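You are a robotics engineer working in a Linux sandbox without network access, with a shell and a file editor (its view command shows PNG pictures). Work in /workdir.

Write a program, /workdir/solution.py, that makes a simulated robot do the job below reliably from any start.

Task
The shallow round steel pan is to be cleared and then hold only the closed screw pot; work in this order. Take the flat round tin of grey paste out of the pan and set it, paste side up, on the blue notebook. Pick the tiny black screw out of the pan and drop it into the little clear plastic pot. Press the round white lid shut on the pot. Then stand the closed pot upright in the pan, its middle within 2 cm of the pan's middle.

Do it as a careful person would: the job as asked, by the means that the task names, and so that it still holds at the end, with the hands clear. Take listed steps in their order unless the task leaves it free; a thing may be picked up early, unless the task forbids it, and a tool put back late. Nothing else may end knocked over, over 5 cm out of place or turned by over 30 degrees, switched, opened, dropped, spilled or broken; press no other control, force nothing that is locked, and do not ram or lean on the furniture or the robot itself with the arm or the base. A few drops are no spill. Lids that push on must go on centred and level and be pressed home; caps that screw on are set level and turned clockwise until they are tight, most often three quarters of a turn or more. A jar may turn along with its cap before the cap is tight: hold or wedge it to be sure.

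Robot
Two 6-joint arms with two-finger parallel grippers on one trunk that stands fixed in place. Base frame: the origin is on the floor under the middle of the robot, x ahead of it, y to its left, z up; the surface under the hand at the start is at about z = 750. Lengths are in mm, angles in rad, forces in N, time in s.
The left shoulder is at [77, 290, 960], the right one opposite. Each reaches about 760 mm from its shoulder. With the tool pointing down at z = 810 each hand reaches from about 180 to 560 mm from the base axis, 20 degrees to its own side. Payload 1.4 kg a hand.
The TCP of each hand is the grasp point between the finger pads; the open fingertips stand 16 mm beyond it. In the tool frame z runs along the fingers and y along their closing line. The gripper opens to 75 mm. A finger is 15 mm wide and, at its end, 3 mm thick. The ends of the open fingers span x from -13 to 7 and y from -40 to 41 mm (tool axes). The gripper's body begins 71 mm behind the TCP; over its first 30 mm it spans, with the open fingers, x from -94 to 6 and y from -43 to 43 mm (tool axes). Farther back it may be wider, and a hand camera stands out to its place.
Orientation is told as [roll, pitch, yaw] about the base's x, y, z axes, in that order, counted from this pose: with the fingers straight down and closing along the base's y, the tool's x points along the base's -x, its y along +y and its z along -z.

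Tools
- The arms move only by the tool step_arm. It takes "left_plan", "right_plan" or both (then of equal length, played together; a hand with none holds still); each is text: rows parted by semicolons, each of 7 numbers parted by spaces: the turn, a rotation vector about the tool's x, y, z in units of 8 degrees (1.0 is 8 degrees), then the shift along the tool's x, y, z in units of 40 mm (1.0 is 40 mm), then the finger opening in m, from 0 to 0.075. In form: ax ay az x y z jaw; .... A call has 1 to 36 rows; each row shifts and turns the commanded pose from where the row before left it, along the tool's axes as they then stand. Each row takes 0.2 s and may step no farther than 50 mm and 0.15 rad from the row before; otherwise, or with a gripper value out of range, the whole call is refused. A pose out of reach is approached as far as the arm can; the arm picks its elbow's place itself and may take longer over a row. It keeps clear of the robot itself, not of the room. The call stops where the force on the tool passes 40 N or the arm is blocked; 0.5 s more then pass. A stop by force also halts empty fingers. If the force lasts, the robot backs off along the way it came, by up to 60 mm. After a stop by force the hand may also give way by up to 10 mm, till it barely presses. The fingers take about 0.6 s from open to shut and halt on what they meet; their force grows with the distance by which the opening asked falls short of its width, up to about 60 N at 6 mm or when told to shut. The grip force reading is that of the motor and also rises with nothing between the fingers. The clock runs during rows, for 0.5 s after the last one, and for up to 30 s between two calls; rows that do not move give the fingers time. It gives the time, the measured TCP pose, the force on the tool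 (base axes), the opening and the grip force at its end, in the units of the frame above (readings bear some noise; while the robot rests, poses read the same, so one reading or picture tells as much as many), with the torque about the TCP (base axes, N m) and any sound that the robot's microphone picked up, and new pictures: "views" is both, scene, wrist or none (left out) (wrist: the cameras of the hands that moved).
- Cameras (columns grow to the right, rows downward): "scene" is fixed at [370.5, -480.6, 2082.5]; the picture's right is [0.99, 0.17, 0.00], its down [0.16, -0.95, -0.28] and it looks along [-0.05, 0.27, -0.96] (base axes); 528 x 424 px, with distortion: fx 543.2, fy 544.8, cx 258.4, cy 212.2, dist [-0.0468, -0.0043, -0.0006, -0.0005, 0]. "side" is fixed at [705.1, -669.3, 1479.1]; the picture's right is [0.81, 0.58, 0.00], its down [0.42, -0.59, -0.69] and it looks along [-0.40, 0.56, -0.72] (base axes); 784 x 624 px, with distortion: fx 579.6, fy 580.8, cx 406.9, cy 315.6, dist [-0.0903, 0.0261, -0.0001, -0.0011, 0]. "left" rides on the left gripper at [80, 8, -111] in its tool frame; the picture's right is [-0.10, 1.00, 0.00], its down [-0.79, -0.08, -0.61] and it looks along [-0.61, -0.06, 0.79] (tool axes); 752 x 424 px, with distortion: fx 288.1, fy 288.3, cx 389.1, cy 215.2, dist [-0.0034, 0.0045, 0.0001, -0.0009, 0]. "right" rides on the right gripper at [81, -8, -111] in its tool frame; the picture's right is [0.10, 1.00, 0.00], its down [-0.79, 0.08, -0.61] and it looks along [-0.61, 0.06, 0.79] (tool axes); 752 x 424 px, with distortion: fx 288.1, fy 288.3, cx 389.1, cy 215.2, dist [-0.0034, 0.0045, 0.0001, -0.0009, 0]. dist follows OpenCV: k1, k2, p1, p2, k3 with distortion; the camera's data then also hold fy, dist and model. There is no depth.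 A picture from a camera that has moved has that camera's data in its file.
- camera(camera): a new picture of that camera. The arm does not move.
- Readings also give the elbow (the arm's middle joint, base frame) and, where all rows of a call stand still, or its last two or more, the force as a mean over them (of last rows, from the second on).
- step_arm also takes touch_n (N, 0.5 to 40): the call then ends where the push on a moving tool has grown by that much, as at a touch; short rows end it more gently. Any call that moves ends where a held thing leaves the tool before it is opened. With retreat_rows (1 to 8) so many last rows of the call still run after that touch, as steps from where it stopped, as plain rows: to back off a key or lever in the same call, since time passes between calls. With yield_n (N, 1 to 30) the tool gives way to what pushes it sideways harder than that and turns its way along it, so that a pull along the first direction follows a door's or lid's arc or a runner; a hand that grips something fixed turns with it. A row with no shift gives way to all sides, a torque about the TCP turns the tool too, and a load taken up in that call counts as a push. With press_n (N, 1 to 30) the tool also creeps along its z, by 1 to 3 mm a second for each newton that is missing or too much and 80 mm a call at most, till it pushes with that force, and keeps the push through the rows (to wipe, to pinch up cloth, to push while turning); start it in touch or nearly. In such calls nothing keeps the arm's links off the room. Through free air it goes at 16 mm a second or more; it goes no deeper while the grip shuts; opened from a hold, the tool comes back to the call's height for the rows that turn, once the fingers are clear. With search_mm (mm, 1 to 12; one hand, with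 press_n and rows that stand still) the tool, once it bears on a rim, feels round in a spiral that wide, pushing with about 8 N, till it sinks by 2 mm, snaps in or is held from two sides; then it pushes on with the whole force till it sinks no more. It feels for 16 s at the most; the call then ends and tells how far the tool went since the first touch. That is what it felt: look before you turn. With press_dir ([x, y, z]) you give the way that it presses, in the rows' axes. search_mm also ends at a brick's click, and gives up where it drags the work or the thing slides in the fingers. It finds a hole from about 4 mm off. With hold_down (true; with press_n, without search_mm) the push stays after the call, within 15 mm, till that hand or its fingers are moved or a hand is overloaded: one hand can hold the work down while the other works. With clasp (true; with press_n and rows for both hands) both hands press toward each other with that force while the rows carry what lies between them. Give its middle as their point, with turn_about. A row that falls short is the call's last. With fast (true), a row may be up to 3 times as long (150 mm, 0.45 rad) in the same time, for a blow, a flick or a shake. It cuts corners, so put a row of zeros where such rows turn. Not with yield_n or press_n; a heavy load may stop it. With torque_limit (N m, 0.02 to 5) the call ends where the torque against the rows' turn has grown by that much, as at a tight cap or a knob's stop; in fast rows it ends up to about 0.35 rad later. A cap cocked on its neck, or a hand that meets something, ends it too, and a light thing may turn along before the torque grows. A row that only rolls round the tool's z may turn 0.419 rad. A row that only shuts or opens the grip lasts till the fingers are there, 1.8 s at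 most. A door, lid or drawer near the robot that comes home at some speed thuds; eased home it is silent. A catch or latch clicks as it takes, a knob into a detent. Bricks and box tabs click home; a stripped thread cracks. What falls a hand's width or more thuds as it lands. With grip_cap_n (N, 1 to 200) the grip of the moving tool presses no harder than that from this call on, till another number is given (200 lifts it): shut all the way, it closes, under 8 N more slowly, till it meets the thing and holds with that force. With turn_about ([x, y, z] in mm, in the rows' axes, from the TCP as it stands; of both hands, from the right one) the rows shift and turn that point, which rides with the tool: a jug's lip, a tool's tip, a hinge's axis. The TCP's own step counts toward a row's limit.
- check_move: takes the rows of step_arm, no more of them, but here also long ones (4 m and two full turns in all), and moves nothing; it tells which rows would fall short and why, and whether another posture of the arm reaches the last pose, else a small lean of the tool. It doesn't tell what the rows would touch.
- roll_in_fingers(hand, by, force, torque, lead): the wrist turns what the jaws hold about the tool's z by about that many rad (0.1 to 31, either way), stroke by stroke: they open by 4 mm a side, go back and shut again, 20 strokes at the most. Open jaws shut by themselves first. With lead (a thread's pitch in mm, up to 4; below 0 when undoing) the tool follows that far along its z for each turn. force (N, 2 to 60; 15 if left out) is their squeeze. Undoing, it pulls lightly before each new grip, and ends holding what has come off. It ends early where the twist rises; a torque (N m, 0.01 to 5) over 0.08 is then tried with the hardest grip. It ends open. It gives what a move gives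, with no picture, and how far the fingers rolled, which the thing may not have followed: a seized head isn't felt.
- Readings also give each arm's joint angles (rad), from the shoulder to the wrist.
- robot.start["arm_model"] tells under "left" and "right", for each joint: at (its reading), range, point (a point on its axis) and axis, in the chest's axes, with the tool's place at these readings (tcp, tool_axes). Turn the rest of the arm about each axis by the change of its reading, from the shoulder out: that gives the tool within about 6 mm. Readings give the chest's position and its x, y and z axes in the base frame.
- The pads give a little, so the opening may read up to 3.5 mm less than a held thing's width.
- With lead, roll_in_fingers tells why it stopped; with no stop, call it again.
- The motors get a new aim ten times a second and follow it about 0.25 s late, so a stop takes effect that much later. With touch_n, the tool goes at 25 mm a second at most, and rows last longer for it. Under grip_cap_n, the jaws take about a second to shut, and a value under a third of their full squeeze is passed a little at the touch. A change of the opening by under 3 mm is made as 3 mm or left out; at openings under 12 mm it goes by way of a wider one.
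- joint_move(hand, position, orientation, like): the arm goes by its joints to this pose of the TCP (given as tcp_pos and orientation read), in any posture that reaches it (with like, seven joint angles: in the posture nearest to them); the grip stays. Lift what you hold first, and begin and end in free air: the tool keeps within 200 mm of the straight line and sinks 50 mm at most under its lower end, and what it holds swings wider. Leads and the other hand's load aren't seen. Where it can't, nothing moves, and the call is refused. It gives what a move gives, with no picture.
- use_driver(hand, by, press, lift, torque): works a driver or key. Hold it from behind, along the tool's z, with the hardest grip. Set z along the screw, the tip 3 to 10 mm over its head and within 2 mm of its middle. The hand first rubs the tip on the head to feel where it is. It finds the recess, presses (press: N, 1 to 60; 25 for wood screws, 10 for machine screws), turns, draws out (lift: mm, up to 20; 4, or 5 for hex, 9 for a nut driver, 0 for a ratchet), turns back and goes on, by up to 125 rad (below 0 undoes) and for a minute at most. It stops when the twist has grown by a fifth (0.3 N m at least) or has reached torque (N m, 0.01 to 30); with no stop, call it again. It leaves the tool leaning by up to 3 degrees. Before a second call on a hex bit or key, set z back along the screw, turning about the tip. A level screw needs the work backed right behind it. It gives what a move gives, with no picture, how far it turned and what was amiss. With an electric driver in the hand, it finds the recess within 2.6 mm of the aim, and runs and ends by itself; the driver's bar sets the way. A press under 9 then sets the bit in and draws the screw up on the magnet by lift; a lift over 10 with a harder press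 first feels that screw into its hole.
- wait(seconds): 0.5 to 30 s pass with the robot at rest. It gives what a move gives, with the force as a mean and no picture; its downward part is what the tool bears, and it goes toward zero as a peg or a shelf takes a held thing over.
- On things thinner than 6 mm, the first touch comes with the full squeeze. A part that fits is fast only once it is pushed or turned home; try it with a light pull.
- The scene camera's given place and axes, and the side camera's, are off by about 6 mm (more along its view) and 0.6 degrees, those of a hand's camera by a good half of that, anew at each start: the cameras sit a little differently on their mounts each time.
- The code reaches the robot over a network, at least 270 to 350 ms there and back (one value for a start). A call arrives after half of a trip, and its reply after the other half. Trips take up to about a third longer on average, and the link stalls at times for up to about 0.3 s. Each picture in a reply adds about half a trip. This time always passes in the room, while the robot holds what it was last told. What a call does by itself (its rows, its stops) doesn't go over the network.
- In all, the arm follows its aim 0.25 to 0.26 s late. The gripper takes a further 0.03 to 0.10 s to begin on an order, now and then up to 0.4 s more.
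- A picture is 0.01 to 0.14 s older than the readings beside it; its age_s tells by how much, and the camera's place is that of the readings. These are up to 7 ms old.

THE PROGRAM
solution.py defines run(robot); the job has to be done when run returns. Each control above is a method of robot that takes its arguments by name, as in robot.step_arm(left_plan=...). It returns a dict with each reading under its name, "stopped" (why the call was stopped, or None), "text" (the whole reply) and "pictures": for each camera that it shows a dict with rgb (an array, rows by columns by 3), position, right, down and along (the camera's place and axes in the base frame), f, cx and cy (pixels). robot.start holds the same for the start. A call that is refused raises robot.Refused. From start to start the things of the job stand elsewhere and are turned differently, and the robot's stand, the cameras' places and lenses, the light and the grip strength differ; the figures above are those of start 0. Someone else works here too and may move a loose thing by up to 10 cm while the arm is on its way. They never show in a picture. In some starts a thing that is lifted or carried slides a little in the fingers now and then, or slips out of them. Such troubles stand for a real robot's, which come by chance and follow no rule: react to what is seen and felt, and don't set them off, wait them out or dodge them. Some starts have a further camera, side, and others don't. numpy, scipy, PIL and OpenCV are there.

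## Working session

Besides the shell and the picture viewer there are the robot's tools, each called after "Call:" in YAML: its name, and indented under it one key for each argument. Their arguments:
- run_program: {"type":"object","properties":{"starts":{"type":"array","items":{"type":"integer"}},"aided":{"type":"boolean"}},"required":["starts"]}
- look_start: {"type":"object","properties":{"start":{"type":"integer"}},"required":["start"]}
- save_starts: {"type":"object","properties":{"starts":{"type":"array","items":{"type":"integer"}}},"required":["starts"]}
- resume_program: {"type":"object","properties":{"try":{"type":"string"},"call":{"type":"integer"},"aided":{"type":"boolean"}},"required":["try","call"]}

Start 0 reads:
time_s: 0.0
left_tcp_pos: [302.3, 140.5, 1000.5]
left_orientation: [-0.005, 0.003, 0.0]
left_contact_force: [0.1, 0.1, 0.0]
left_moment: [-0.05, 0.0, 0.02]
left_finger_gap: 75.0
left_finger_force: 0.1
left_joint angles: [0.506, 0.216, 0.0, 1.504, 1.422, 1.566, 0.506]
left_elbow: [127.1, 262.9, 1218.0]
right_tcp_pos: [305.2, -133.8, 962.9]
right_orientation: [0.007, -0.002, 0.002]
right_contact_force: [0.2, 0.7, -0.5]
right_moment: [0.03, 0.0, 0.02]
right_finger_gap: 75.0
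right_finger_force: 0.0
right_joint angles: [0.518, 0.23, 0.0, 1.635, 1.269, 1.566, 0.517]
right_elbow: [129.8, -260.0, 1217.0]
chest position: [0.1, -0.2, 960.1]
chest axes: [[1.0, 0.0004, 0.0], [-0.0004, 1.0, 0.0], [0.0, 0.0, 1.0]]
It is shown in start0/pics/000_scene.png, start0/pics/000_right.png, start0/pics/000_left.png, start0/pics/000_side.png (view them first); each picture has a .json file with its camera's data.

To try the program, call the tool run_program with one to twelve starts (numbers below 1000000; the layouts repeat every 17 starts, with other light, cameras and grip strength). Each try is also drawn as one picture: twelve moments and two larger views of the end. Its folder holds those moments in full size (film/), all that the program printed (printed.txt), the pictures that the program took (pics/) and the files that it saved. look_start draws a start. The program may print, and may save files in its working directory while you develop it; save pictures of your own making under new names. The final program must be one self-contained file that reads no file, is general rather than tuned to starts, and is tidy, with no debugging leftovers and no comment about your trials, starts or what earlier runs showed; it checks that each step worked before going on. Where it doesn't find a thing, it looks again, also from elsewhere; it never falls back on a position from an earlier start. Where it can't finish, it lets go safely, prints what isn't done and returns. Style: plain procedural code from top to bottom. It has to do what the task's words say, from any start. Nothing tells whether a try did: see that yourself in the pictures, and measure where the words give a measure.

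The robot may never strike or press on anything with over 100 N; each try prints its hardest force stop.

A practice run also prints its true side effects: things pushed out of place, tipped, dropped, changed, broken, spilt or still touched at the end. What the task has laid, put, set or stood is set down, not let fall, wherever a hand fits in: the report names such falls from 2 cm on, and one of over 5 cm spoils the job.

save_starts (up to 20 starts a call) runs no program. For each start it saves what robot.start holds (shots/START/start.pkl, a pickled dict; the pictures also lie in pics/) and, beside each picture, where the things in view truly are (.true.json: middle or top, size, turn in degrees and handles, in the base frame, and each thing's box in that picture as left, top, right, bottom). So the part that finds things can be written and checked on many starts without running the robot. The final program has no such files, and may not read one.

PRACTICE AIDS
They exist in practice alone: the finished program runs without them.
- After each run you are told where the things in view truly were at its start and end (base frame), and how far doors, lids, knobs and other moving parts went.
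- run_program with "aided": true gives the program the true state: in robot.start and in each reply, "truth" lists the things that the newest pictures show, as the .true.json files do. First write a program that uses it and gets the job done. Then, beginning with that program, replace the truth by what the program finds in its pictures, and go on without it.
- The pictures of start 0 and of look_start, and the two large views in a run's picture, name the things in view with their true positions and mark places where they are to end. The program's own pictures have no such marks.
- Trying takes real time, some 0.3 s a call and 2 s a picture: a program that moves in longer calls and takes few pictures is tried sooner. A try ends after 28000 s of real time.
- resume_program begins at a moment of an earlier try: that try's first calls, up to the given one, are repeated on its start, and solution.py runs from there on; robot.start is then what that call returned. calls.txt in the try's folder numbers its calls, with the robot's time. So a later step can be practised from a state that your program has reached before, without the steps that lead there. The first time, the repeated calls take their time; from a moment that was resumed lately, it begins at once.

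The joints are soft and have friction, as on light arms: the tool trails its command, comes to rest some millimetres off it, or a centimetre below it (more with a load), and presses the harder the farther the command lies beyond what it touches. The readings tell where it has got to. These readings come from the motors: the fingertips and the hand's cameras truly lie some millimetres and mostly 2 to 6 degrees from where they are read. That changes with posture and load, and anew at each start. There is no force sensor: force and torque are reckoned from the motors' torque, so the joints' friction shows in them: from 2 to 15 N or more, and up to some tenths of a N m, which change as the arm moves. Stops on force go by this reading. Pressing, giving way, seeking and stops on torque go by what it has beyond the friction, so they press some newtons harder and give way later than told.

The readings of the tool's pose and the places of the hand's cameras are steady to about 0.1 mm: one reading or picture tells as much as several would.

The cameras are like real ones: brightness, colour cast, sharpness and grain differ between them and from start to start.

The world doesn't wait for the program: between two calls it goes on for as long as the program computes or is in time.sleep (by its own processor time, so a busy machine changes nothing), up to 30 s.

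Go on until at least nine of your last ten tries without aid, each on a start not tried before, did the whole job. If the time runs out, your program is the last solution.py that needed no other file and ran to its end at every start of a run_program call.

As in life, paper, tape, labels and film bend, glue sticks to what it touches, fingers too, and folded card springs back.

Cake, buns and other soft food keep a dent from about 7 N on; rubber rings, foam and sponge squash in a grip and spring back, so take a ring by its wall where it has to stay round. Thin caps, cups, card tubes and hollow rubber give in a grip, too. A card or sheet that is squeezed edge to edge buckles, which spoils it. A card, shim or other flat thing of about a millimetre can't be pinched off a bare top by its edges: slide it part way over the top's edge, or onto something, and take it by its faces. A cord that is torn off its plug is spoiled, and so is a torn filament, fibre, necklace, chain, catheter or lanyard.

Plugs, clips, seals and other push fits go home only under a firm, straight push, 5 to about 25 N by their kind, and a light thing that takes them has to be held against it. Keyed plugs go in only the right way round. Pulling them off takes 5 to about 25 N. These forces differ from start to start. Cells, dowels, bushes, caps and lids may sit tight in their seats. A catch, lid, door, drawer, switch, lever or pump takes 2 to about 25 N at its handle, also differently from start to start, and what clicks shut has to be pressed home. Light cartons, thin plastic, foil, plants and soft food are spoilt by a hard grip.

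```bash
cd /workdir; ls -laR . | head -60; cat start0/pics/*.json; nproc; free -g; python3 -c "import cv2, scipy, numpy; print(cv2.__version__, scipy.__version__, numpy.__version__)"; pip list 2>/dev/null
```

```text
.:
total 16
drwxr-xr-x  4 agent agent 4096 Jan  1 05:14 .
drwxr-xr-x 22 root  root  4096 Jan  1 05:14 ..
drwxr-xr-x  2 agent agent 4096 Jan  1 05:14 pics
drwxr-xr-x  3 agent agent 4096 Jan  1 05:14 start0

./pics:
total 8
drwxr-xr-x 2 agent agent 4096 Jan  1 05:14 .
drwxr-xr-x 4 agent agent 4096 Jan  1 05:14 ..

./start0:
total 12
drwxr-xr-x 3 agent agent 4096 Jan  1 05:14 .
drwxr-xr-x 4 agent agent 4096 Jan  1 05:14 ..
drwxr-xr-x 2 agent agent 4096 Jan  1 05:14 pics

./start0/pics:
total 1956
drwxr-xr-x 2 agent agent   4096 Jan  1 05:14 .
drwxr-xr-x 3 agent agent   4096 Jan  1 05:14 ..
-rw-r--r-- 1 agent agent    276 Jan  1  1970 000_left.json
-rw-r--r-- 1 agent agent 481844 Jan  1  1970 000_left.png
-rw-r--r-- 1 agent agent    275 Jan  1  1970 000_right.json
-rw-r--r-- 1 agent agent 384222 Jan  1  1970 000_right.png
-rw-r--r-- 1 agent agent    277 Jan  1  1970 000_scene.json
-rw-r--r-- 1 agent agent 349537 Jan  1  1970 000_scene.png
-rw-r--r-- 1 agent agent    275 Jan  1  1970 000_side.json
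-rw-r--r-- 1 agent agent 753906 Jan  1  1970 000_side.png
{"position": [222.2, 148.7, 1111.4], "right": [0.0974, 0.9952, -0.005], "down": [0.7895, -0.0742, 0.6094], "along": [0.6061, -0.0632, -0.7928], "f": 288.1, "cx": 389.1, "cy": 215.2, "fy": 288.3, "dist": [-0.0034, 0.0045, 0.0001, -0.0009, 0], "model": "radial", "age_s": 0.111}{"position": [224.9, -142.4, 1072.7], "right": [-0.0989, 0.9951, 0.0079], "down": [0.7858, 0.0732, 0.6142], "along": [0.6105, 0.067, -0.7892], "f": 288.1, "cx": 389.1, "cy": 215.2, "fy": 288.3, "dist": [-0.0034, 0.0045, 0.0001, -0.0009, 0], "model": "radial", "age_s": 0.125}{"position": [370.5, -480.6, 2082.5], "right": [0.9859, 0.1672, 0.0], "down": [0.1606, -0.9469, -0.2785], "along": [-0.0466, 0.2746, -0.9604], "f": 543.2, "cx": 258.4, "cy": 212.2, "fy": 544.8, "dist": [-0.0468, -0.0043, -0.0006, -0.0005, 0], "model": "radial", "age_s": 0.108}{"position": [705.1, -669.3, 1479.1], "right": [0.8144, 0.5803, 0.0], "down": [0.4201, -0.5896, -0.6898], "along": [-0.4003, 0.5618, -0.724], "f": 579.6, "cx": 406.9, "cy": 315.6, "fy": 580.8, "dist": [-0.0903, 0.0261, -0.0001, -0.0011, 0], "model": "radial", "age_s": 0.128}2
               total        used        free      shared  buff/cache   available
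Mem:               3           0           3           0           0           3
Swap:              0           0           0
4.12.0 1.16.1 2.3.5
```

View /workdir/start0/pics/000_scene.png

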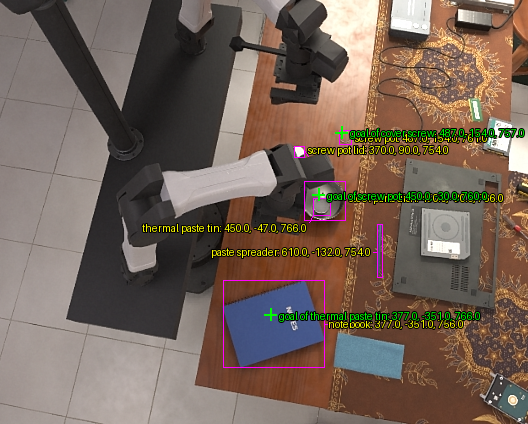

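View /workdir/start0/pics/000_right.png

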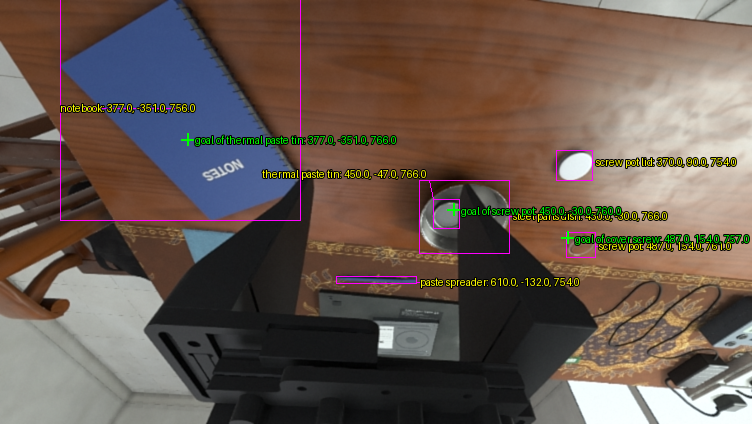

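View /workdir/start0/pics/000_left.png

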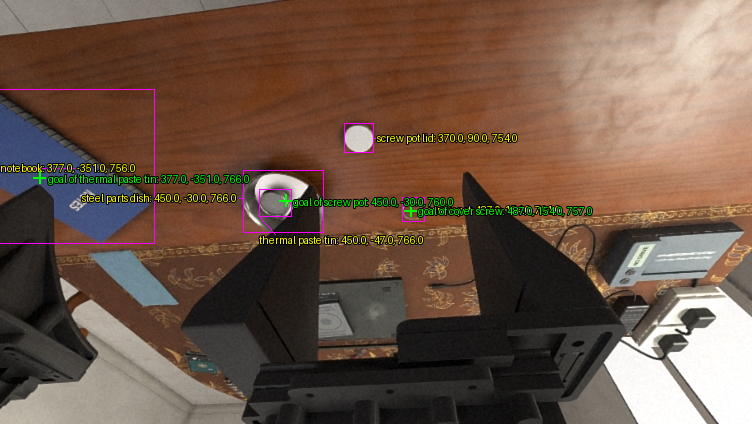

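View /workdir/start0/pics/000_side.png

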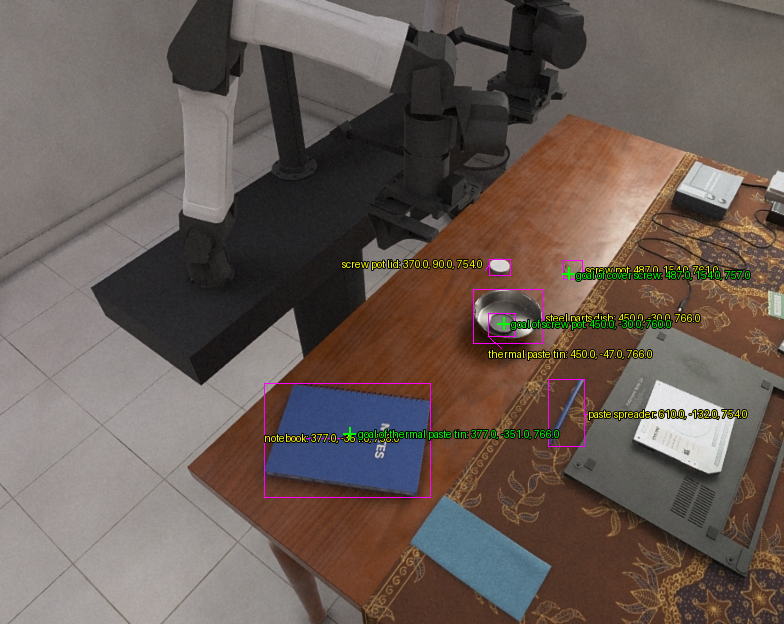

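Call:
save_starts:
  starts: [0,1,2,3,4,5,6,7,8,9,10,11,12,13,14,15,16]

```text
shots/0: start.pkl, pics/000_scene.true.json, pics/000_right.true.json, pics/000_left.true.json, pics/000_side.true.json
shots/1: start.pkl, pics/000_scene.true.json, pics/000_right.true.json, pics/000_left.true.json, pics/000_side.true.json
shots/2: start.pkl, pics/000_scene.true.json, pics/000_right.true.json, pics/000_left.true.json, pics/000_side.true.json
shots/3: start.pkl, pics/000_scene.true.json, pics/000_right.true.json, pics/000_left.true.json, pics/000_side.true.json
shots/4: start.pkl, pics/000_scene.true.json, pics/000_right.true.json, pics/000_left.true.json, pics/000_side.true.json
shots/5: start.pkl, pics/000_scene.true.json, pics/000_right.true.json, pics/000_left.true.json, pics/000_side.true.json
shots/6: start.pkl, pics/000_scene.true.json, pics/000_right.true.json, pics/000_left.true.json, pics/000_side.true.json
shots/7: start.pkl, pics/000_scene.true.json, pics/000_right.true.json, pics/000_left.true.json, pics/000_side.true.json
shots/8: start.pkl, pics/000_scene.true.json, pics/000_right.true.json, pics/000_left.true.json, pics/000_side.true.json
shots/9: start.pkl, pics/000_scene.true.json, pics/000_right.true.json, pics/000_left.true.json, pics/000_side.true.json
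shots/10: start.pkl, pics/000_scene.true.json, pics/000_right.true.json, pics/000_left.true.json, pics/000_side.true.json
shots/11: start.pkl, pics/000_scene.true.json, pics/000_right.true.json, pics/000_left.true.json, pics/000_side.true.json
shots/12: start.pkl, pics/000_scene.true.json, pics/000_right.true.json, pics/000_left.true.json, pics/000_side.true.json
shots/13: start.pkl, pics/000_scene.true.json, pics/000_right.true.json, pics/000_left.true.json, pics/000_side.true.json
shots/14: start.pkl, pics/000_scene.true.json, pics/000_right.true.json, pics/000_left.true.json, pics/000_side.true.json
shots/15: start.pkl, pics/000_scene.true.json, pics/000_right.true.json, pics/000_left.true.json, pics/000_side.true.json
shots/16: start.pkl, pics/000_scene.true.json, pics/000_right.true.json, pics/000_left.true.json, pics/000_side.true.json
```

```bash
cd /workdir; ls shots/0 shots/0/pics; cat shots/0/pics/000_side.true.json; echo; cat shots/0/pics/000_left.true.json; echo; python3 -c "
import pickle
s=pickle.load(open('shots/0/start.pkl','rb'))
for k,v in s.items():
    if k=='pictures':
        for c,p in v.items(): print(c,{a:(b if a!='rgb' else (b.shape,b.dtype)) for a,b in p.items()})
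    else: print(k,repr(v))
"
```

```text
shots/0:
pics
start.pkl

shots/0/pics:
000_left.json
000_left.png
000_left.true.json
000_right.json
000_right.png
000_right.true.json
000_scene.json
000_scene.png
000_scene.true.json
000_side.json
000_side.png
000_side.true.json
{"time_s": 0.0, "things": [{"name": "thermal paste tin", "centre": [450.0, -47.0, 766.0], "size": [42.0, 42.0, 12.0], "yaw": 90.0, "tilt": 0, "foot_top_z": [760.0, 772.0], "box": [488, 313, 515, 336]}, {"name": "notebook", "centre": [377.0, -351.0, 756.0], "size": [155.0, 210.0, 13.0], "yaw": -63.0, "tilt": 0, "foot_top_z": [750.0, 763.0], "box": [264, 383, 430, 497]}, {"name": "screw pot", "centre": [487.0, 154.0, 761.0], "size": [31.0, 29.0, 21.0], "yaw": 17.0, "tilt": 0, "foot_top_z": [750.0, 771.0], "box": [563, 260, 582, 279]}, {"name": "parts dish", "top": [450.0, -30.0, 760.0], "size": [71.0, 71.0], "yaw": 90.0}, {"name": "screw pot lid", "centre": [370.0, 90.0, 754.0], "size": [37.0, 37.0, 8.0], "yaw": 90.0, "tilt": 0, "foot_top_z": [750.0, 757.0], "box": [489, 259, 510, 275]}, {"name": "steel parts dish", "centre": [450.0, -30.0, 766.0], "size": [112.0, 110.0, 32.0], "yaw": 90.0, "tilt": 0, "foot_top_z": [750.0, 781.0], "box": [473, 289, 542, 343]}, {"name": "paste spreader", "centre": [610.0, -132.0, 754.0], "size": [135.0, 8.0, 6.0], "yaw": 94.0, "tilt": 9, "foot_top_z": [750.0, 757.0], "box": [548, 379, 584, 446]}]}
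{"time_s": 0.0, "things": [{"name": "thermal paste tin", "centre": [450.0, -47.0, 766.0], "size": [42.0, 42.0, 12.0], "yaw": 90.0, "tilt": 0, "foot_top_z": [760.0, 772.0], "box": [259, 189, 291, 216]}, {"name": "notebook", "centre": [377.0, -351.0, 756.0], "size": [155.0, 210.0, 13.0], "yaw": -63.0, "tilt": 0, "foot_top_z": [750.0, 763.0], "box": [-5, 89, 154, 243]}, {"name": "screw pot", "centre": [487.0, 154.0, 761.0], "size": [31.0, 29.0, 21.0], "yaw": 17.0, "tilt": 0, "foot_top_z": [750.0, 771.0], "box": [402, 197, 424, 221]}, {"name": "parts dish", "top": [450.0, -30.0, 760.0], "size": [71.0, 71.0], "yaw": 90.0}, {"name": "screw pot lid", "centre": [370.0, 90.0, 754.0], "size": [37.0, 37.0, 8.0], "yaw": 90.0, "tilt": 0, "foot_top_z": [750.0, 757.0], "box": [344, 123, 373, 152]}, {"name": "steel parts dish", "centre": [450.0, -30.0, 766.0], "size": [112.0, 110.0, 32.0], "yaw": 90.0, "tilt": 0, "foot_top_z": [750.0, 781.0], "box": [243, 170, 323, 232]}, {"name": "paste spreader", "centre": [610.0, -132.0, 754.0], "size": [135.0, 8.0, 6.0], "yaw": 94.0, "tilt": 9, "foot_top_z": [750.0, 757.0]}]}
stopped None
text 'time_s: 0.0\nleft_tcp_pos: [302.3, 140.5, 1000.5]\nleft_orientation: [-0.005, 0.003, 0.0]\nleft_contact_force: [0.1, 0.1, 0.0]\nleft_moment: [-0.05, 0.0, 0.02]\nleft_finger_gap: 75.0\nleft_finger_force: 0.1\nleft_joint angles: [0.506, 0.216, 0.0, 1.504, 1.422, 1.566, 0.506]\nleft_elbow: [127.1, 262.9, 1218.0]\nright_tcp_pos: [305.2, -133.8, 962.9]\nright_orientation: [0.007, -0.002, 0.002]\nright_contact_force: [0.2, 0.7, -0.5]\nright_moment: [0.03, 0.0, 0.02]\nright_finger_gap: 75.0\nright_finger_force: 0.0\nright_joint angles: [0.518, 0.23, 0.0, 1.635, 1.269, 1.566, 0.517]\nright_elbow: [129.8, -260.0, 1217.0]\nchest position: [0.1, -0.2, 960.1]\nchest axes: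 [[1.0, 0.0004, 0.0], [-0.0004, 1.0, 0.0], [0.0, 0.0, 1.0]]'
time_s 0.0
left_tcp_pos [302.3, 140.5, 1000.5]
left_orientation [-0.005, 0.003, 0.0]
left_contact_force [0.1, 0.1, 0.0]
left_moment [-0.05, 0.0, 0.02]
left_finger_gap 75.0
left_finger_force 0.1
left_joint angles [0.506, 0.216, 0.0, 1.504, 1.422, 1.566, 0.506]
left_elbow [127.1, 262.9, 1218.0]
right_tcp_pos [305.2, -133.8, 962.9]
right_orientation [0.007, -0.002, 0.002]
right_contact_force [0.2, 0.7, -0.5]
right_moment [0.03, 0.0, 0.02]
right_finger_gap 75.0
right_finger_force 0.0
right_joint angles [0.518, 0.23, 0.0, 1.635, 1.269, 1.566, 0.517]
right_elbow [129.8, -260.0, 1217.0]
chest position [0.1, -0.2, 960.1]
chest axes [[1.0, 0.0004, 0.0], [-0.0004, 1.0, 0.0], [0.0, 0.0, 1.0]]
scene {'position': array([ 370.5, -480.6, 2082.5]), 'right': array([0.9859, 0.1672, 0.    ]), 'down': array([ 0.1606, -0.9469, -0.2785]), 'along': array([-0.0466,  0.2746, -0.9604]), 'f': 543.2, 'cx': 258.4, 'cy': 212.2, 'fy': 544.8, 'dist': array([-0.0468, -0.0043, -0.0006, -0.0005,  0.    ]), 'model': 'radial', 'age_s': 0.108, 'rgb': ((424, 528, 3), dtype('uint8'))}
right {'position': array([ 224.9, -142.4, 1072.7]), 'right': array([-0.0989,  0.9951,  0.0079]), 'down': array([0.7858, 0.0732, 0.6142]), 'along': array([ 0.6105,  0.067 , -0.7892]), 'f': 288.1, 'cx': 389.1, 'cy': 215.2, 'fy': 288.3, 'dist': array([-0.0034,  0.0045,  0.0001, -0.0009,  0.    ]), 'model': 'radial', 'age_s': 0.125, 'rgb': ((424, 752, 3), dtype('uint8'))}
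left {'position': array([ 222.2,  148.7, 1111.4]), 'right': array([ 0.0974,  0.9952, -0.005 ]), 'down': array([ 0.7895, -0.0742,  0.6094]), 'along': array([ 0.6061, -0.0632, -0.7928]), 'f': 288.1, 'cx': 389.1, 'cy': 215.2, 'fy': 288.3, 'dist': array([-0.0034,  0.0045,  0.0001, -0.0009,  0.    ]), 'model': 'radial', 'age_s': 0.111, 'rgb': ((424, 752, 3), dtype('uint8'))}
side {'position': array([ 705.1, -669.3, 1479.1]), 'right': array([0.8144, 0.5803, 0.    ]), 'down': array([ 0.4201, -0.5896, -0.6898]), 'along': array([-0.4003,  0.5618, -0.724 ]), 'f': 579.6, 'cx': 406.9, 'cy': 315.6, 'fy': 580.8, 'dist': array([-0.0903,  0.0261, -0.0001, -0.0011,  0.    ]), 'model': 'radial', 'age_s': 0.128, 'rgb': ((624, 784, 3), dtype('uint8'))}
arm_model {'left': {'at': [0.50562, 0.2166, 0.0, 1.5036, 1.42209, 1.56469, 0.50597], 'range': [[-2.58309, 3.01942], [-1.53589, 2.05949], [0.0, 0.0], [0.03491, 3.05433], [-1.53589, 1.53589], [0.03491, 3.10669], [-2.05949, 2.05949]], 'point': [[60.0, 300.0, -40.9], [77.5, 290.3, 0.0], [77.5, 290.3, 0.0], [127.1, 262.8, 257.8], [346.9, 141.1, 280.7], [381.4, 122.0, 206.6], [346.7, 141.0, 171.4]], 'axis': [[0.0, 0.0, -1.0], [0.4844, 0.8748, 0.0], [0.0, 0.0, 0.0], [0.4844, 0.8748, 0.0], [0.4844, 0.8748, 0.0], [0.8748, -0.4844, -0.0007], [0.0036, 0.0049, 1.0]], 'slides': [False, False, False, False, False, False, False], 'tcp': [302.3, 140.3, 40.5], 'tool_axes': [[-1.0, -0.0003, 0.0036], [-0.0003, 1.0, -0.0049], [-0.0036, -0.0049, -1.0]]}, 'right': {'at': [0.51906, 0.23003, 0.0, 1.63607, 1.26938, 1.56521, 0.51714], 'range': [[-2.58309, 3.01942], [-1.53589, 2.05949], [0.0, 0.0], [0.03491, 3.05433], [-1.53589, 1.53589], [0.03491, 3.10669], [-2.05949, 2.05949]], 'point': [[60.0, -300.0, -40.9], [77.4, -290.1, 0.0], [77.4, -290.1, 0.0], [129.6, -260.2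, 257.0], [348.3, -135.2, 243.1], [383.0, -115.4, 169.4], [348.8, -134.8, 133.8]], 'axis': [[0.0, 0.0, 1.0], [-0.4961, 0.8683, 0.0], [0.0, 0.0, 0.0], [-0.4961, 0.8683, 0.0], [-0.4961, 0.8683, 0.0], [-0.8682, -0.4961, -0.006], [0.0025, 0.0078, -1.0]], 'slides': [False, False, False, False, False, False, False], 'tcp': [305.1, -133.8, 2.7], 'tool_axes': [[-1.0, -0.002, -0.0025], [-0.002, 1.0, 0.0078], [0.0025, 0.0078, -1.0]]}}
```

```bash
cd /workdir; cat > summ.py <<'E'
import json,glob,pickle,sys
for i in range(17):
    th={}
    for f in glob.glob(f'shots/{i}/pics/*.true.json'):
        for t in json.load(open(f))['things']: th[t['name']]=t
    s=pickle.load(open(f'shots/{i}/start.pkl','rb'))
    print(i,list(s['pictures']), s['left_tcp_pos'],s['right_tcp_pos'], s['chest position'], s['pictures']['scene']['position'])
    for n,t in sorted(th.items()):
        print('    ',n,t.get('centre',t.get('top')),t['size'],t['yaw'],t.get('tilt'),t.get('foot_top_z'))
E
python3 summ.py
```

```text
0 ['scene', 'right', 'left', 'side'] [302.3, 140.5, 1000.5] [305.2, -133.8, 962.9] [0.1, -0.2, 960.1] [ 370.5 -480.6 2082.5]
     notebook [377.0, -351.0, 756.0] [155.0, 210.0, 13.0] -63.0 0 [750.0, 763.0]
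     parts dish [450.0, -30.0, 760.0] [71.0, 71.0] 90.0 None None
     paste spreader [610.0, -132.0, 754.0] [135.0, 8.0, 6.0] 94.0 9 [750.0, 757.0]
     screw pot [487.0, 154.0, 761.0] [31.0, 29.0, 21.0] 17.0 0 [750.0, 771.0]
     screw pot lid [370.0, 90.0, 754.0] [37.0, 37.0, 8.0] 90.0 0 [750.0, 757.0]
     steel parts dish [450.0, -30.0, 766.0] [112.0, 110.0, 32.0] 90.0 0 [750.0, 781.0]
     thermal paste tin [450.0, -47.0, 766.0] [42.0, 42.0, 12.0] 90.0 0 [760.0, 772.0]
1 ['scene', 'right', 'left', 'side'] [292.1, 161.7, 1011.9] [316.6, -101.2, 962.8] [-0.0, 0.1, 959.9] [ 514.9    5.  2008.7]
     DVD drive [718.0, -65.0, 764.0] [125.0, 122.0, 9.0] 94.0 0 [759.0, 768.0]Traceback (most recent call last):
  File "/workdir/summ.py", line 9, in <module>
    print('    ',n,t.get('centre',t.get('top')),t['size'],t['yaw'],t.get('tilt'),t.get('foot_top_z'))
                                                ~^^^^^^^^
KeyError: 'size'
```

```bash
cd /workdir; sed -i "s/t\['size'\],t\['yaw'\]/t.get('size'),t.get('yaw')/" summ.py; python3 summ.py | grep -v -E "spreader|DVD"; cat shots/1/pics/000_scene.true.json
```

```text
0 ['scene', 'right', 'left', 'side'] [302.3, 140.5, 1000.5] [305.2, -133.8, 962.9] [0.1, -0.2, 960.1] [ 370.5 -480.6 2082.5]
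     notebook [377.0, -351.0, 756.0] [155.0, 210.0, 13.0] -63.0 0 [750.0, 763.0]
     parts dish [450.0, -30.0, 760.0] [71.0, 71.0] 90.0 None None
     screw pot [487.0, 154.0, 761.0] [31.0, 29.0, 21.0] 17.0 0 [750.0, 771.0]
     screw pot lid [370.0, 90.0, 754.0] [37.0, 37.0, 8.0] 90.0 0 [750.0, 757.0]
     steel parts dish [450.0, -30.0, 766.0] [112.0, 110.0, 32.0] 90.0 0 [750.0, 781.0]
     thermal paste tin [450.0, -47.0, 766.0] [42.0, 42.0, 12.0] 90.0 0 [760.0, 772.0]
1 ['scene', 'right', 'left', 'side'] [292.1, 161.7, 1011.9] [316.6, -101.2, 962.8] [-0.0, 0.1, 959.9] [ 514.9    5.  2008.7]
     cleaning cloth [565.0, -392.0, 751.0] None None None None
     laptop charging plug [635.0, 189.0, 755.0] [9.0, 8.0, 34.0] -180.0 90 [751.0, 760.0]
     notebook [306.0, -187.0, 756.0] [155.0, 210.0, 13.0] 92.0 0 [750.0, 763.0]
     parts dish [400.0, -30.0, 760.0] [71.0, 71.0] 90.0 None None
     screw pot [381.0, 141.0, 761.0] [31.0, 29.0, 21.0] -68.0 0 [750.0, 771.0]
     screw pot lid [320.0, 90.0, 754.0] [37.0, 37.0, 8.0] 90.0 0 [750.0, 757.0]
     steel parts dish [400.0, -30.0, 766.0] [112.0, 110.0, 32.0] 90.0 0 [750.0, 781.0]
     thermal paste tin [400.0, -47.0, 766.0] [42.0, 42.0, 12.0] 90.0 0 [760.0, 772.0]
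2 ['scene', 'right', 'left', 'side'] [337.2, 204.0, 963.0] [308.4, -124.0, 1001.3] [-0.1, -0.1, 960.1] [ 123.4  -94.7 1732.7]
     charger lead [621.0, 448.0, 753.0] None None None None
     cleaning cloth [565.0, -342.0, 751.0] None None None None
     laptop charging plug [635.0, 239.0, 755.0] [9.0, 8.0, 34.0] -180.0 90 [751.0, 760.0]
     notebook [303.0, -222.0, 756.0] [155.0, 210.0, 13.0] 74.0 0 [750.0, 763.0]
     parts dish [400.0, 20.0, 760.0] [71.0, 71.0] 90.0 None None
     screw pot [352.0, 205.0, 761.0] [31.0, 29.0, 21.0] 57.0 0 [750.0, 771.0]
     screw pot lid [320.0, 140.0, 754.0] [37.0, 37.0, 8.0] 90.0 0 [750.0, 757.0]
     steel parts dish [400.0, 20.0, 766.0] [112.0, 110.0, 32.0] 90.0 0 [750.0, 781.0]
     thermal paste tin [400.0, 3.0, 766.0] [42.0, 42.0, 12.0] 90.0 0 [760.0, 772.0]
3 ['scene', 'right', 'left', 'side'] [361.5, 213.5, 963.4] [318.5, -100.7, 963.7] [-0.0, -0.1, 959.9] [ 478.   -45.2 1746.7]
     charger lead [620.0, 449.0, 753.0] None None None None
     cleaning cloth [565.0, -342.0, 751.0] None None None None
     laptop charging plug [635.0, 239.0, 755.0] [9.0, 8.0, 34.0] -180.0 90 [751.0, 760.0]
     notebook [337.0, -263.0, 756.0] [155.0, 210.0, 13.0] -104.0 0 [750.0, 763.0]
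     parts dish [400.0, 20.0, 760.0] [71.0, 71.0] 90.0 None None
     screw pot [484.0, 252.0, 761.0] [31.0, 29.0, 21.0] 25.0 3 [750.0, 773.0]
     screw pot lid [320.0, 140.0, 754.0] [37.0, 37.0, 8.0] 90.0 0 [750.0, 757.0]
     steel parts dish [400.0, 20.0, 766.0] [112.0, 110.0, 32.0] 90.0 0 [750.0, 781.0]
     thermal paste tin [400.0, 3.0, 766.0] [42.0, 42.0, 12.0] 90.0 0 [760.0, 772.0]
4 ['scene', 'right', 'left', 'side'] [313.6, 237.3, 961.8] [285.2, -429.7, 998.5] [0.1, 0.2, 960.1] [ 179.5  -66.4 1760.5]
     cleaning cloth [615.0, -342.0, 751.0] None None None None
     laptop charging plug [685.0, 239.0, 755.0] [9.0, 8.0, 34.0] -180.0 90 [751.0, 760.0]
     notebook [430.0, -174.0, 757.0] [155.0, 210.0, 13.0] 92.0 0 [750.0, 764.0]
     parts dish [450.0, 20.0, 760.0] [71.0, 71.0] 90.0 None None
     screw pot [529.0, 238.0, 761.0] [31.0, 29.0, 21.0] 35.0 2 [750.0, 772.0]
     screw pot lid [370.0, 140.0, 754.0] [37.0, 37.0, 8.0] 90.0 0 [750.0, 757.0]
     steel parts dish [450.0, 20.0, 766.0] [112.0, 110.0, 32.0] 90.0 0 [750.0, 781.0]
     thermal paste tin [450.0, 3.0, 766.0] [42.0, 42.0, 12.0] 90.0 0 [760.0, 772.0]
5 ['scene', 'right', 'left', 'side'] [298.4, 260.5, 990.2] [271.0, -25.0, 993.8] [-0.2, -0.1, 959.9] [5.8990e+02 1.7000e+00 1.7456e+03]
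     notebook [460.0, -205.0, 756.0] [155.0, 210.0, 13.0] 78.0 0 [750.0, 763.0]
     parts dish [500.0, 70.0, 760.0] [71.0, 71.0] 90.0 None None
     screw pot [466.0, 297.0, 761.0] [31.0, 29.0, 21.0] 84.0 0 [750.0, 771.0]
     screw pot lid [420.0, 190.0, 754.0] [37.0, 37.0, 8.0] 90.0 0 [750.0, 757.0]
     steel parts dish [500.0, 70.0, 766.0] [112.0, 110.0, 32.0] 90.0 0 [750.0, 781.0]
     thermal paste tin [500.0, 53.0, 766.0] [42.0, 42.0, 12.0] 90.0 0 [760.0, 772.0]
6 ['scene', 'right', 'left', 'side'] [307.1, 126.9, 962.6] [319.0, -94.7, 962.7] [0.1, -0.0, 960.0] [ 518.  -411.3 1994.1]
     notebook [420.0, -182.0, 756.0] [155.0, 210.0, 13.0] -102.0 0 [750.0, 763.0]
     parts dish [500.0, 20.0, 760.0] [71.0, 71.0] 90.0 None None
     screw pot [481.0, 178.0, 761.0] [31.0, 29.0, 21.0] -119.0 0 [750.0, 771.0]
     screw pot lid [420.0, 140.0, 754.0] [37.0, 37.0, 8.0] 90.0 0 [750.0, 757.0]
     steel parts dish [500.0, 20.0, 766.0] [112.0, 110.0, 32.0] 90.0 0 [750.0, 781.0]
     thermal paste tin [500.0, 3.0, 766.0] [42.0, 42.0, 12.0] 90.0 0 [760.0, 772.0]
7 ['scene', 'right', 'left', 'side'] [281.6, 177.0, 1021.1] [269.1, -39.6, 963.1] [-0.1, 0.1, 960.1] [ 483.  -208.3 1706.7]
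     notebook [333.0, -190.0, 756.0] [155.0, 210.0, 13.0] -140.0 0 [750.0, 763.0]
     parts dish [450.0, 70.0, 760.0] [71.0, 71.0] 90.0 None None
     screw pot [442.0, 242.0, 761.0] [31.0, 29.0, 21.0] -156.0 0 [750.0, 771.0]
     screw pot lid [370.0, 190.0, 754.0] [37.0, 37.0, 8.0] 90.0 0 [750.0, 757.0]
     steel parts dish [450.0, 70.0, 766.0] [112.0, 110.0, 32.0] 90.0 0 [750.0, 781.0]
     thermal paste tin [450.0, 53.0, 766.0] [42.0, 42.0, 12.0] 90.0 0 [760.0, 772.0]
8 ['scene', 'right', 'left', 'side'] [296.3, 152.1, 1025.4] [313.1, -108.4, 963.9] [-0.1, 0.1, 959.9] [ 450.8  232.3 1704.8]
     notebook [430.0, -187.0, 756.0] [155.0, 210.0, 13.0] 69.0 0 [750.0, 763.0]
     parts dish [500.0, 20.0, 760.0] [71.0, 71.0] 90.0 None None
     screw pot [480.0, 240.0, 761.0] [31.0, 29.0, 21.0] -52.0 0 [750.0, 771.0]
     screw pot lid [420.0, 140.0, 754.0] [37.0, 37.0, 8.0] 90.0 0 [750.0, 757.0]
     steel parts dish [500.0, 20.0, 766.0] [112.0, 110.0, 32.0] 90.0 0 [750.0, 781.0]
     thermal paste tin [500.0, 3.0, 766.0] [42.0, 42.0, 12.0] 90.0 0 [760.0, 772.0]
9 ['scene', 'right', 'left', 'side'] [349.7, 181.1, 962.7] [312.8, -115.7, 993.9] [0.0, 0.1, 960.2] [ 571.2 -293.5 1697.6]
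     cleaning cloth [615.0, -342.0, 751.0] None None None None
     laptop charging plug [685.0, 239.0, 755.0] [9.0, 8.0, 34.0] -180.0 90 [751.0, 760.0]
     notebook [393.0, -265.0, 756.0] [155.0, 210.0, 13.0] -48.0 0 [750.0, 763.0]
     parts dish [450.0, 20.0, 760.0] [71.0, 71.0] 90.0 None None
     screw pot [438.0, 131.0, 761.0] [31.0, 29.0, 21.0] -119.0 0 [750.0, 771.0]
     screw pot lid [370.0, 140.0, 754.0] [37.0, 37.0, 8.0] 90.0 0 [750.0, 757.0]
     steel parts dish [450.0, 20.0, 766.0] [112.0, 110.0, 32.0] 90.0 0 [750.0, 781.0]
     thermal paste tin [450.0, 3.0, 766.0] [42.0, 42.0, 12.0] 90.0 0 [760.0, 772.0]
10 ['scene', 'right', 'left', 'side'] [302.3, 143.5, 962.7] [301.2, -141.9, 1005.7] [0.0, -0.1, 960.1] [  86.1  -42.6 1748.1]
     cleaning cloth [565.0, -392.0, 751.0] None None None None
     laptop charging plug [635.0, 189.0, 755.0] [9.0, 8.0, 34.0] -180.0 90 [751.0, 760.0]
     notebook [350.0, -280.0, 756.0] [155.0, 210.0, 13.0] 70.0 0 [750.0, 763.0]
     parts dish [400.0, -30.0, 760.0] [71.0, 71.0] 90.0 None None
     screw pot [323.0, 194.0, 761.0] [31.0, 29.0, 21.0] 95.0 0 [750.0, 771.0]
     screw pot lid [320.0, 90.0, 754.0] [37.0, 37.0, 8.0] 90.0 0 [750.0, 757.0]
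     steel parts dish [400.0, -30.0, 766.0] [112.0, 110.0, 32.0] 90.0 0 [750.0, 781.0]
     thermal paste tin [400.0, -47.0, 766.0] [42.0, 42.0, 12.0] 90.0 0 [760.0, 772.0]
11 ['scene', 'right', 'left', 'side'] [327.1, 222.3, 992.9] [323.4, -82.9, 962.7] [0.1, 0.0, 959.9] [ 562.4  -29.7 1677.3]
     cleaning cloth [615.0, -342.0, 751.0] None None None None
     laptop charging plug [685.0, 239.0, 755.0] [9.0, 8.0, 34.0] -180.0 90 [751.0, 760.0]
     notebook [330.0, -229.0, 756.0] [155.0, 210.0, 13.0] 6.0 0 [750.0, 763.0]
     parts dish [450.0, 20.0, 760.0] [71.0, 71.0] 90.0 None None
     screw pot [437.0, 193.0, 761.0] [31.0, 29.0, 21.0] -119.0 0 [750.0, 771.0]
     screw pot lid [370.0, 140.0, 754.0] [37.0, 37.0, 8.0] 90.0 0 [750.0, 757.0]
     steel parts dish [450.0, 20.0, 766.0] [112.0, 110.0, 32.0] 90.0 0 [750.0, 781.0]
     thermal paste tin [450.0, 3.0, 766.0] [42.0, 42.0, 12.0] 90.0 0 [760.0, 772.0]
12 ['scene', 'right', 'left', 'side'] [332.2, 298.1, 997.9] [270.6, -41.9, 962.9] [0.0, 0.1, 960.0] [ 468.9  -47.  1762.2]
     laptop charging plug [685.0, 289.0, 755.0] [9.0, 8.0, 34.0] -180.0 90 [751.0, 760.0]
     notebook [367.0, -164.0, 756.0] [155.0, 210.0, 13.0] 50.0 0 [750.0, 763.0]
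     parts dish [450.0, 70.0, 760.0] [71.0, 71.0] 90.0 None None
     screw pot [471.0, 331.0, 761.0] [31.0, 29.0, 21.0] -144.0 0 [750.0, 771.0]
     screw pot lid [370.0, 190.0, 754.0] [37.0, 37.0, 8.0] 90.0 0 [750.0, 757.0]
     steel parts dish [450.0, 70.0, 766.0] [112.0, 110.0, 32.0] 90.0 0 [750.0, 781.0]
     thermal paste tin [450.0, 53.0, 766.0] [42.0, 42.0, 12.0] 90.0 0 [760.0, 772.0]
13 ['scene', 'right', 'left', 'side'] [365.9, 286.1, 962.8] [271.9, -29.2, 962.9] [-0.1, -0.1, 960.1] [ 414.2  -91.4 1704.2]
     charger lead [620.0, 499.0, 753.0] None None None None
     cleaning cloth [565.0, -292.0, 751.0] None None None None
     erase button [614.0, 612.0, 785.0] None None None None
     laptop charging plug [635.0, 289.0, 755.0] [9.0, 8.0, 34.0] -180.0 90 [751.0, 760.0]
     notebook [340.0, -134.0, 756.0] [155.0, 210.0, 13.0] -101.0 0 [750.0, 763.0]
     parts dish [400.0, 70.0, 760.0] [71.0, 71.0] 90.0 None None
     screw pot [468.0, 189.0, 761.0] [31.0, 29.0, 21.0] -120.0 0 [750.0, 771.0]
     screw pot lid [320.0, 190.0, 754.0] [37.0, 37.0, 8.0] 90.0 0 [750.0, 757.0]
     steel parts dish [400.0, 70.0, 766.0] [112.0, 110.0, 32.0] 90.0 0 [750.0, 781.0]
     test button [590.0, 612.0, 785.0] None None None None
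     thermal paste tin [400.0, 53.0, 766.0] [42.0, 42.0, 12.0] 90.0 0 [760.0, 772.0]
14 ['scene', 'right', 'left', 'side'] [303.0, 138.2, 962.9] [318.1, -99.7, 962.8] [0.1, -0.1, 959.9] [ 597.6 -259.4 1684.1]
     cleaning cloth [615.0, -342.0, 751.0] None None None None
     laptop charging plug [685.0, 239.0, 755.0] [9.0, 8.0, 34.0] -180.0 90 [751.0, 760.0]
     notebook [370.0, -266.0, 756.0] [155.0, 210.0, 13.0] -59.0 0 [750.0, 763.0]
     parts dish [450.0, 20.0, 760.0] [71.0, 71.0] 90.0 None None
     screw pot [497.0, 162.0, 761.0] [31.0, 29.0, 21.0] 106.0 0 [750.0, 771.0]
     screw pot lid [370.0, 140.0, 754.0] [37.0, 37.0, 8.0] 90.0 0 [750.0, 757.0]
     steel parts dish [450.0, 20.0, 766.0] [112.0, 110.0, 32.0] 90.0 0 [750.0, 781.0]
     thermal paste tin [450.0, 3.0, 766.0] [42.0, 42.0, 12.0] 90.0 0 [760.0, 772.0]
15 ['scene', 'right', 'left', 'side'] [310.7, 241.7, 962.0] [286.6, -425.3, 991.2] [0.0, 0.2, 960.0] [ 557.2   19.7 1731.5]
     charger lead [620.0, 449.0, 753.0] None None None None
     cleaning cloth [565.0, -342.0, 751.0] None None None None
     laptop charging plug [635.0, 239.0, 755.0] [9.0, 8.0, 34.0] -180.0 90 [751.0, 760.0]
     notebook [400.0, -195.0, 757.0] [155.0, 210.0, 13.0] 104.0 0 [750.0, 764.0]
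     parts dish [400.0, 20.0, 760.0] [71.0, 71.0] 90.0 None None
     screw pot [464.0, 245.0, 761.0] [31.0, 29.0, 21.0] 114.0 0 [750.0, 771.0]
     screw pot lid [320.0, 140.0, 754.0] [37.0, 37.0, 8.0] 90.0 0 [750.0, 757.0]
     steel parts dish [400.0, 20.0, 766.0] [112.0, 110.0, 32.0] 90.0 0 [750.0, 781.0]
     thermal paste tin [400.0, 3.0, 766.0] [42.0, 42.0, 12.0] 90.0 0 [760.0, 772.0]
16 ['scene', 'right', 'left', 'side'] [331.2, 215.1, 962.1] [319.0, -93.9, 963.0] [0.0, -0.0, 960.0] [ 515.9  213.3 2063. ]
     notebook [364.0, -145.0, 756.0] [155.0, 210.0, 13.0] -82.0 0 [750.0, 763.0]
     parts dish [500.0, 20.0, 760.0] [71.0, 71.0] 90.0 None None
     screw pot [527.0, 300.0, 761.0] [31.0, 29.0, 21.0] 109.0 0 [750.0, 771.0]
     screw pot lid [420.0, 140.0, 754.0] [37.0, 37.0, 8.0] 90.0 0 [750.0, 757.0]
     steel parts dish [500.0, 20.0, 766.0] [112.0, 110.0, 32.0] 90.0 0 [750.0, 781.0]
     thermal paste tin [500.0, 3.0, 766.0] [42.0, 42.0, 12.0] 90.0 0 [760.0, 772.0]
{"time_s": 0.0, "things": [{"name": "thermal paste tin", "centre": [400.0, -47.0, 766.0], "size": [42.0, 42.0, 12.0], "yaw": 90.0, "tilt": 0, "foot_top_z": [760.0, 772.0], "box": [236, 299, 255, 317]}, {"name": "notebook", "centre": [306.0, -187.0, 756.0], "size": [155.0, 210.0, 13.0], "yaw": 92.0, "tilt": 0, "foot_top_z": [750.0, 763.0], "box": [153, 209, 234, 306]}, {"name": "screw pot", "centre": [381.0, 141.0, 761.0], "size": [31.0, 29.0, 21.0], "yaw": -68.0, "tilt": 0, "foot_top_z": [750.0, 771.0], "box": [323, 307, 338, 322]}, {"name": "parts dish", "top": [400.0, -30.0, 760.0], "size": [71.0, 71.0], "yaw": 90.0}, {"name": "steel parts dish", "centre": [400.0, -30.0, 766.0], "size": [112.0, 110.0, 32.0], "yaw": 90.0, "tilt": 0, "foot_top_z": [750.0, 781.0], "box": [228, 283, 279, 334]}, {"name":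 "screw pot lid", "centre": [320.0, 90.0, 754.0], "size": [37.0, 37.0, 8.0], "yaw": 90.0, "tilt": 0, "foot_top_z": [750.0, 757.0], "box": [303, 277, 319, 293]}, {"name": "paste spreader", "centre": [560.0, -133.0, 754.0], "size": [135.0, 8.0, 6.0], "yaw": 94.0, "tilt": 9, "foot_top_z": [750.0, 757.0], "box": [164, 369, 225, 379]}, {"name": "laptop charging plug", "centre": [635.0, 189.0, 755.0], "size": [9.0, 8.0, 34.0], "yaw": -180.0, "tilt": 90, "foot_top_z": [751.0, 760.0]}, {"name": "cleaning cloth", "centre": [565.0, -392.0, 751.0], "corners": [[485.0, -349.0, 751.0], [486.0, -428.0, 751.0], [645.0, -431.0, 751.0], [646.0, -352.0, 751.0]], "top_z": 754.0, "own_corners": [[645.0, -431.0, 751.0], [643.0, -431.0, 752.0], [485.0, -427.0, 752.0], [486.0, -428.0, 751.0]], "lies_open": 0.54, "box": [53, 314, 108, 393]}, {"name": "DVD drive", "centre": [718.0, -65.0, 764.0], "size": [125.0, 122.0, 9.0], "yaw": 94.0, "tilt": 0, "foot_top_z": [759.0, 768.0], "box": [182, 421, 242, 435]}]}
```

```bash
cd /workdir; cat > mont.py <<'E'
import sys,cv2,numpy as np
def mont(files,out,cols=3,w=None,labels=None):
    ims=[cv2.imread(f) if isinstance(f,str) else f for f in files]
    H=max(i.shape[0] for i in ims);W=max(i.shape[1] for i in ims)
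    rows=(len(ims)+cols-1)//cols
    M=np.zeros((rows*H,cols*W,3),np.uint8)
    for k,i in enumerate(ims):
        i=i.copy()
        lab=labels[k] if labels else (files[k] if isinstance(files[k],str) else str(k))
        cv2.putText(i,lab[-40:],(3,12),0,0.45,(0,255,255),1)
        M[k//cols*H:k//cols*H+i.shape[0],k%cols*W:k%cols*W+i.shape[1]]=i
    if w: M=cv2.resize(M,(w,int(M.shape[0]*w/M.shape[1])),interpolation=cv2.INTER_AREA)
    cv2.imwrite(out,M)
if __name__=='__main__':
    mont(sys.argv[3:],sys.argv[1],int(sys.argv[2]))
E
mkdir -p v; python3 mont.py v/a.png 3 shots/{0..8}/pics/000_scene.png; python3 mont.py v/b.png 3 shots/{9..16}/pics/000_scene.png; python3 mont.py v/c.png 2 shots/{1..3}/pics/000_{left,right}.png
```

```text
(no output)
```

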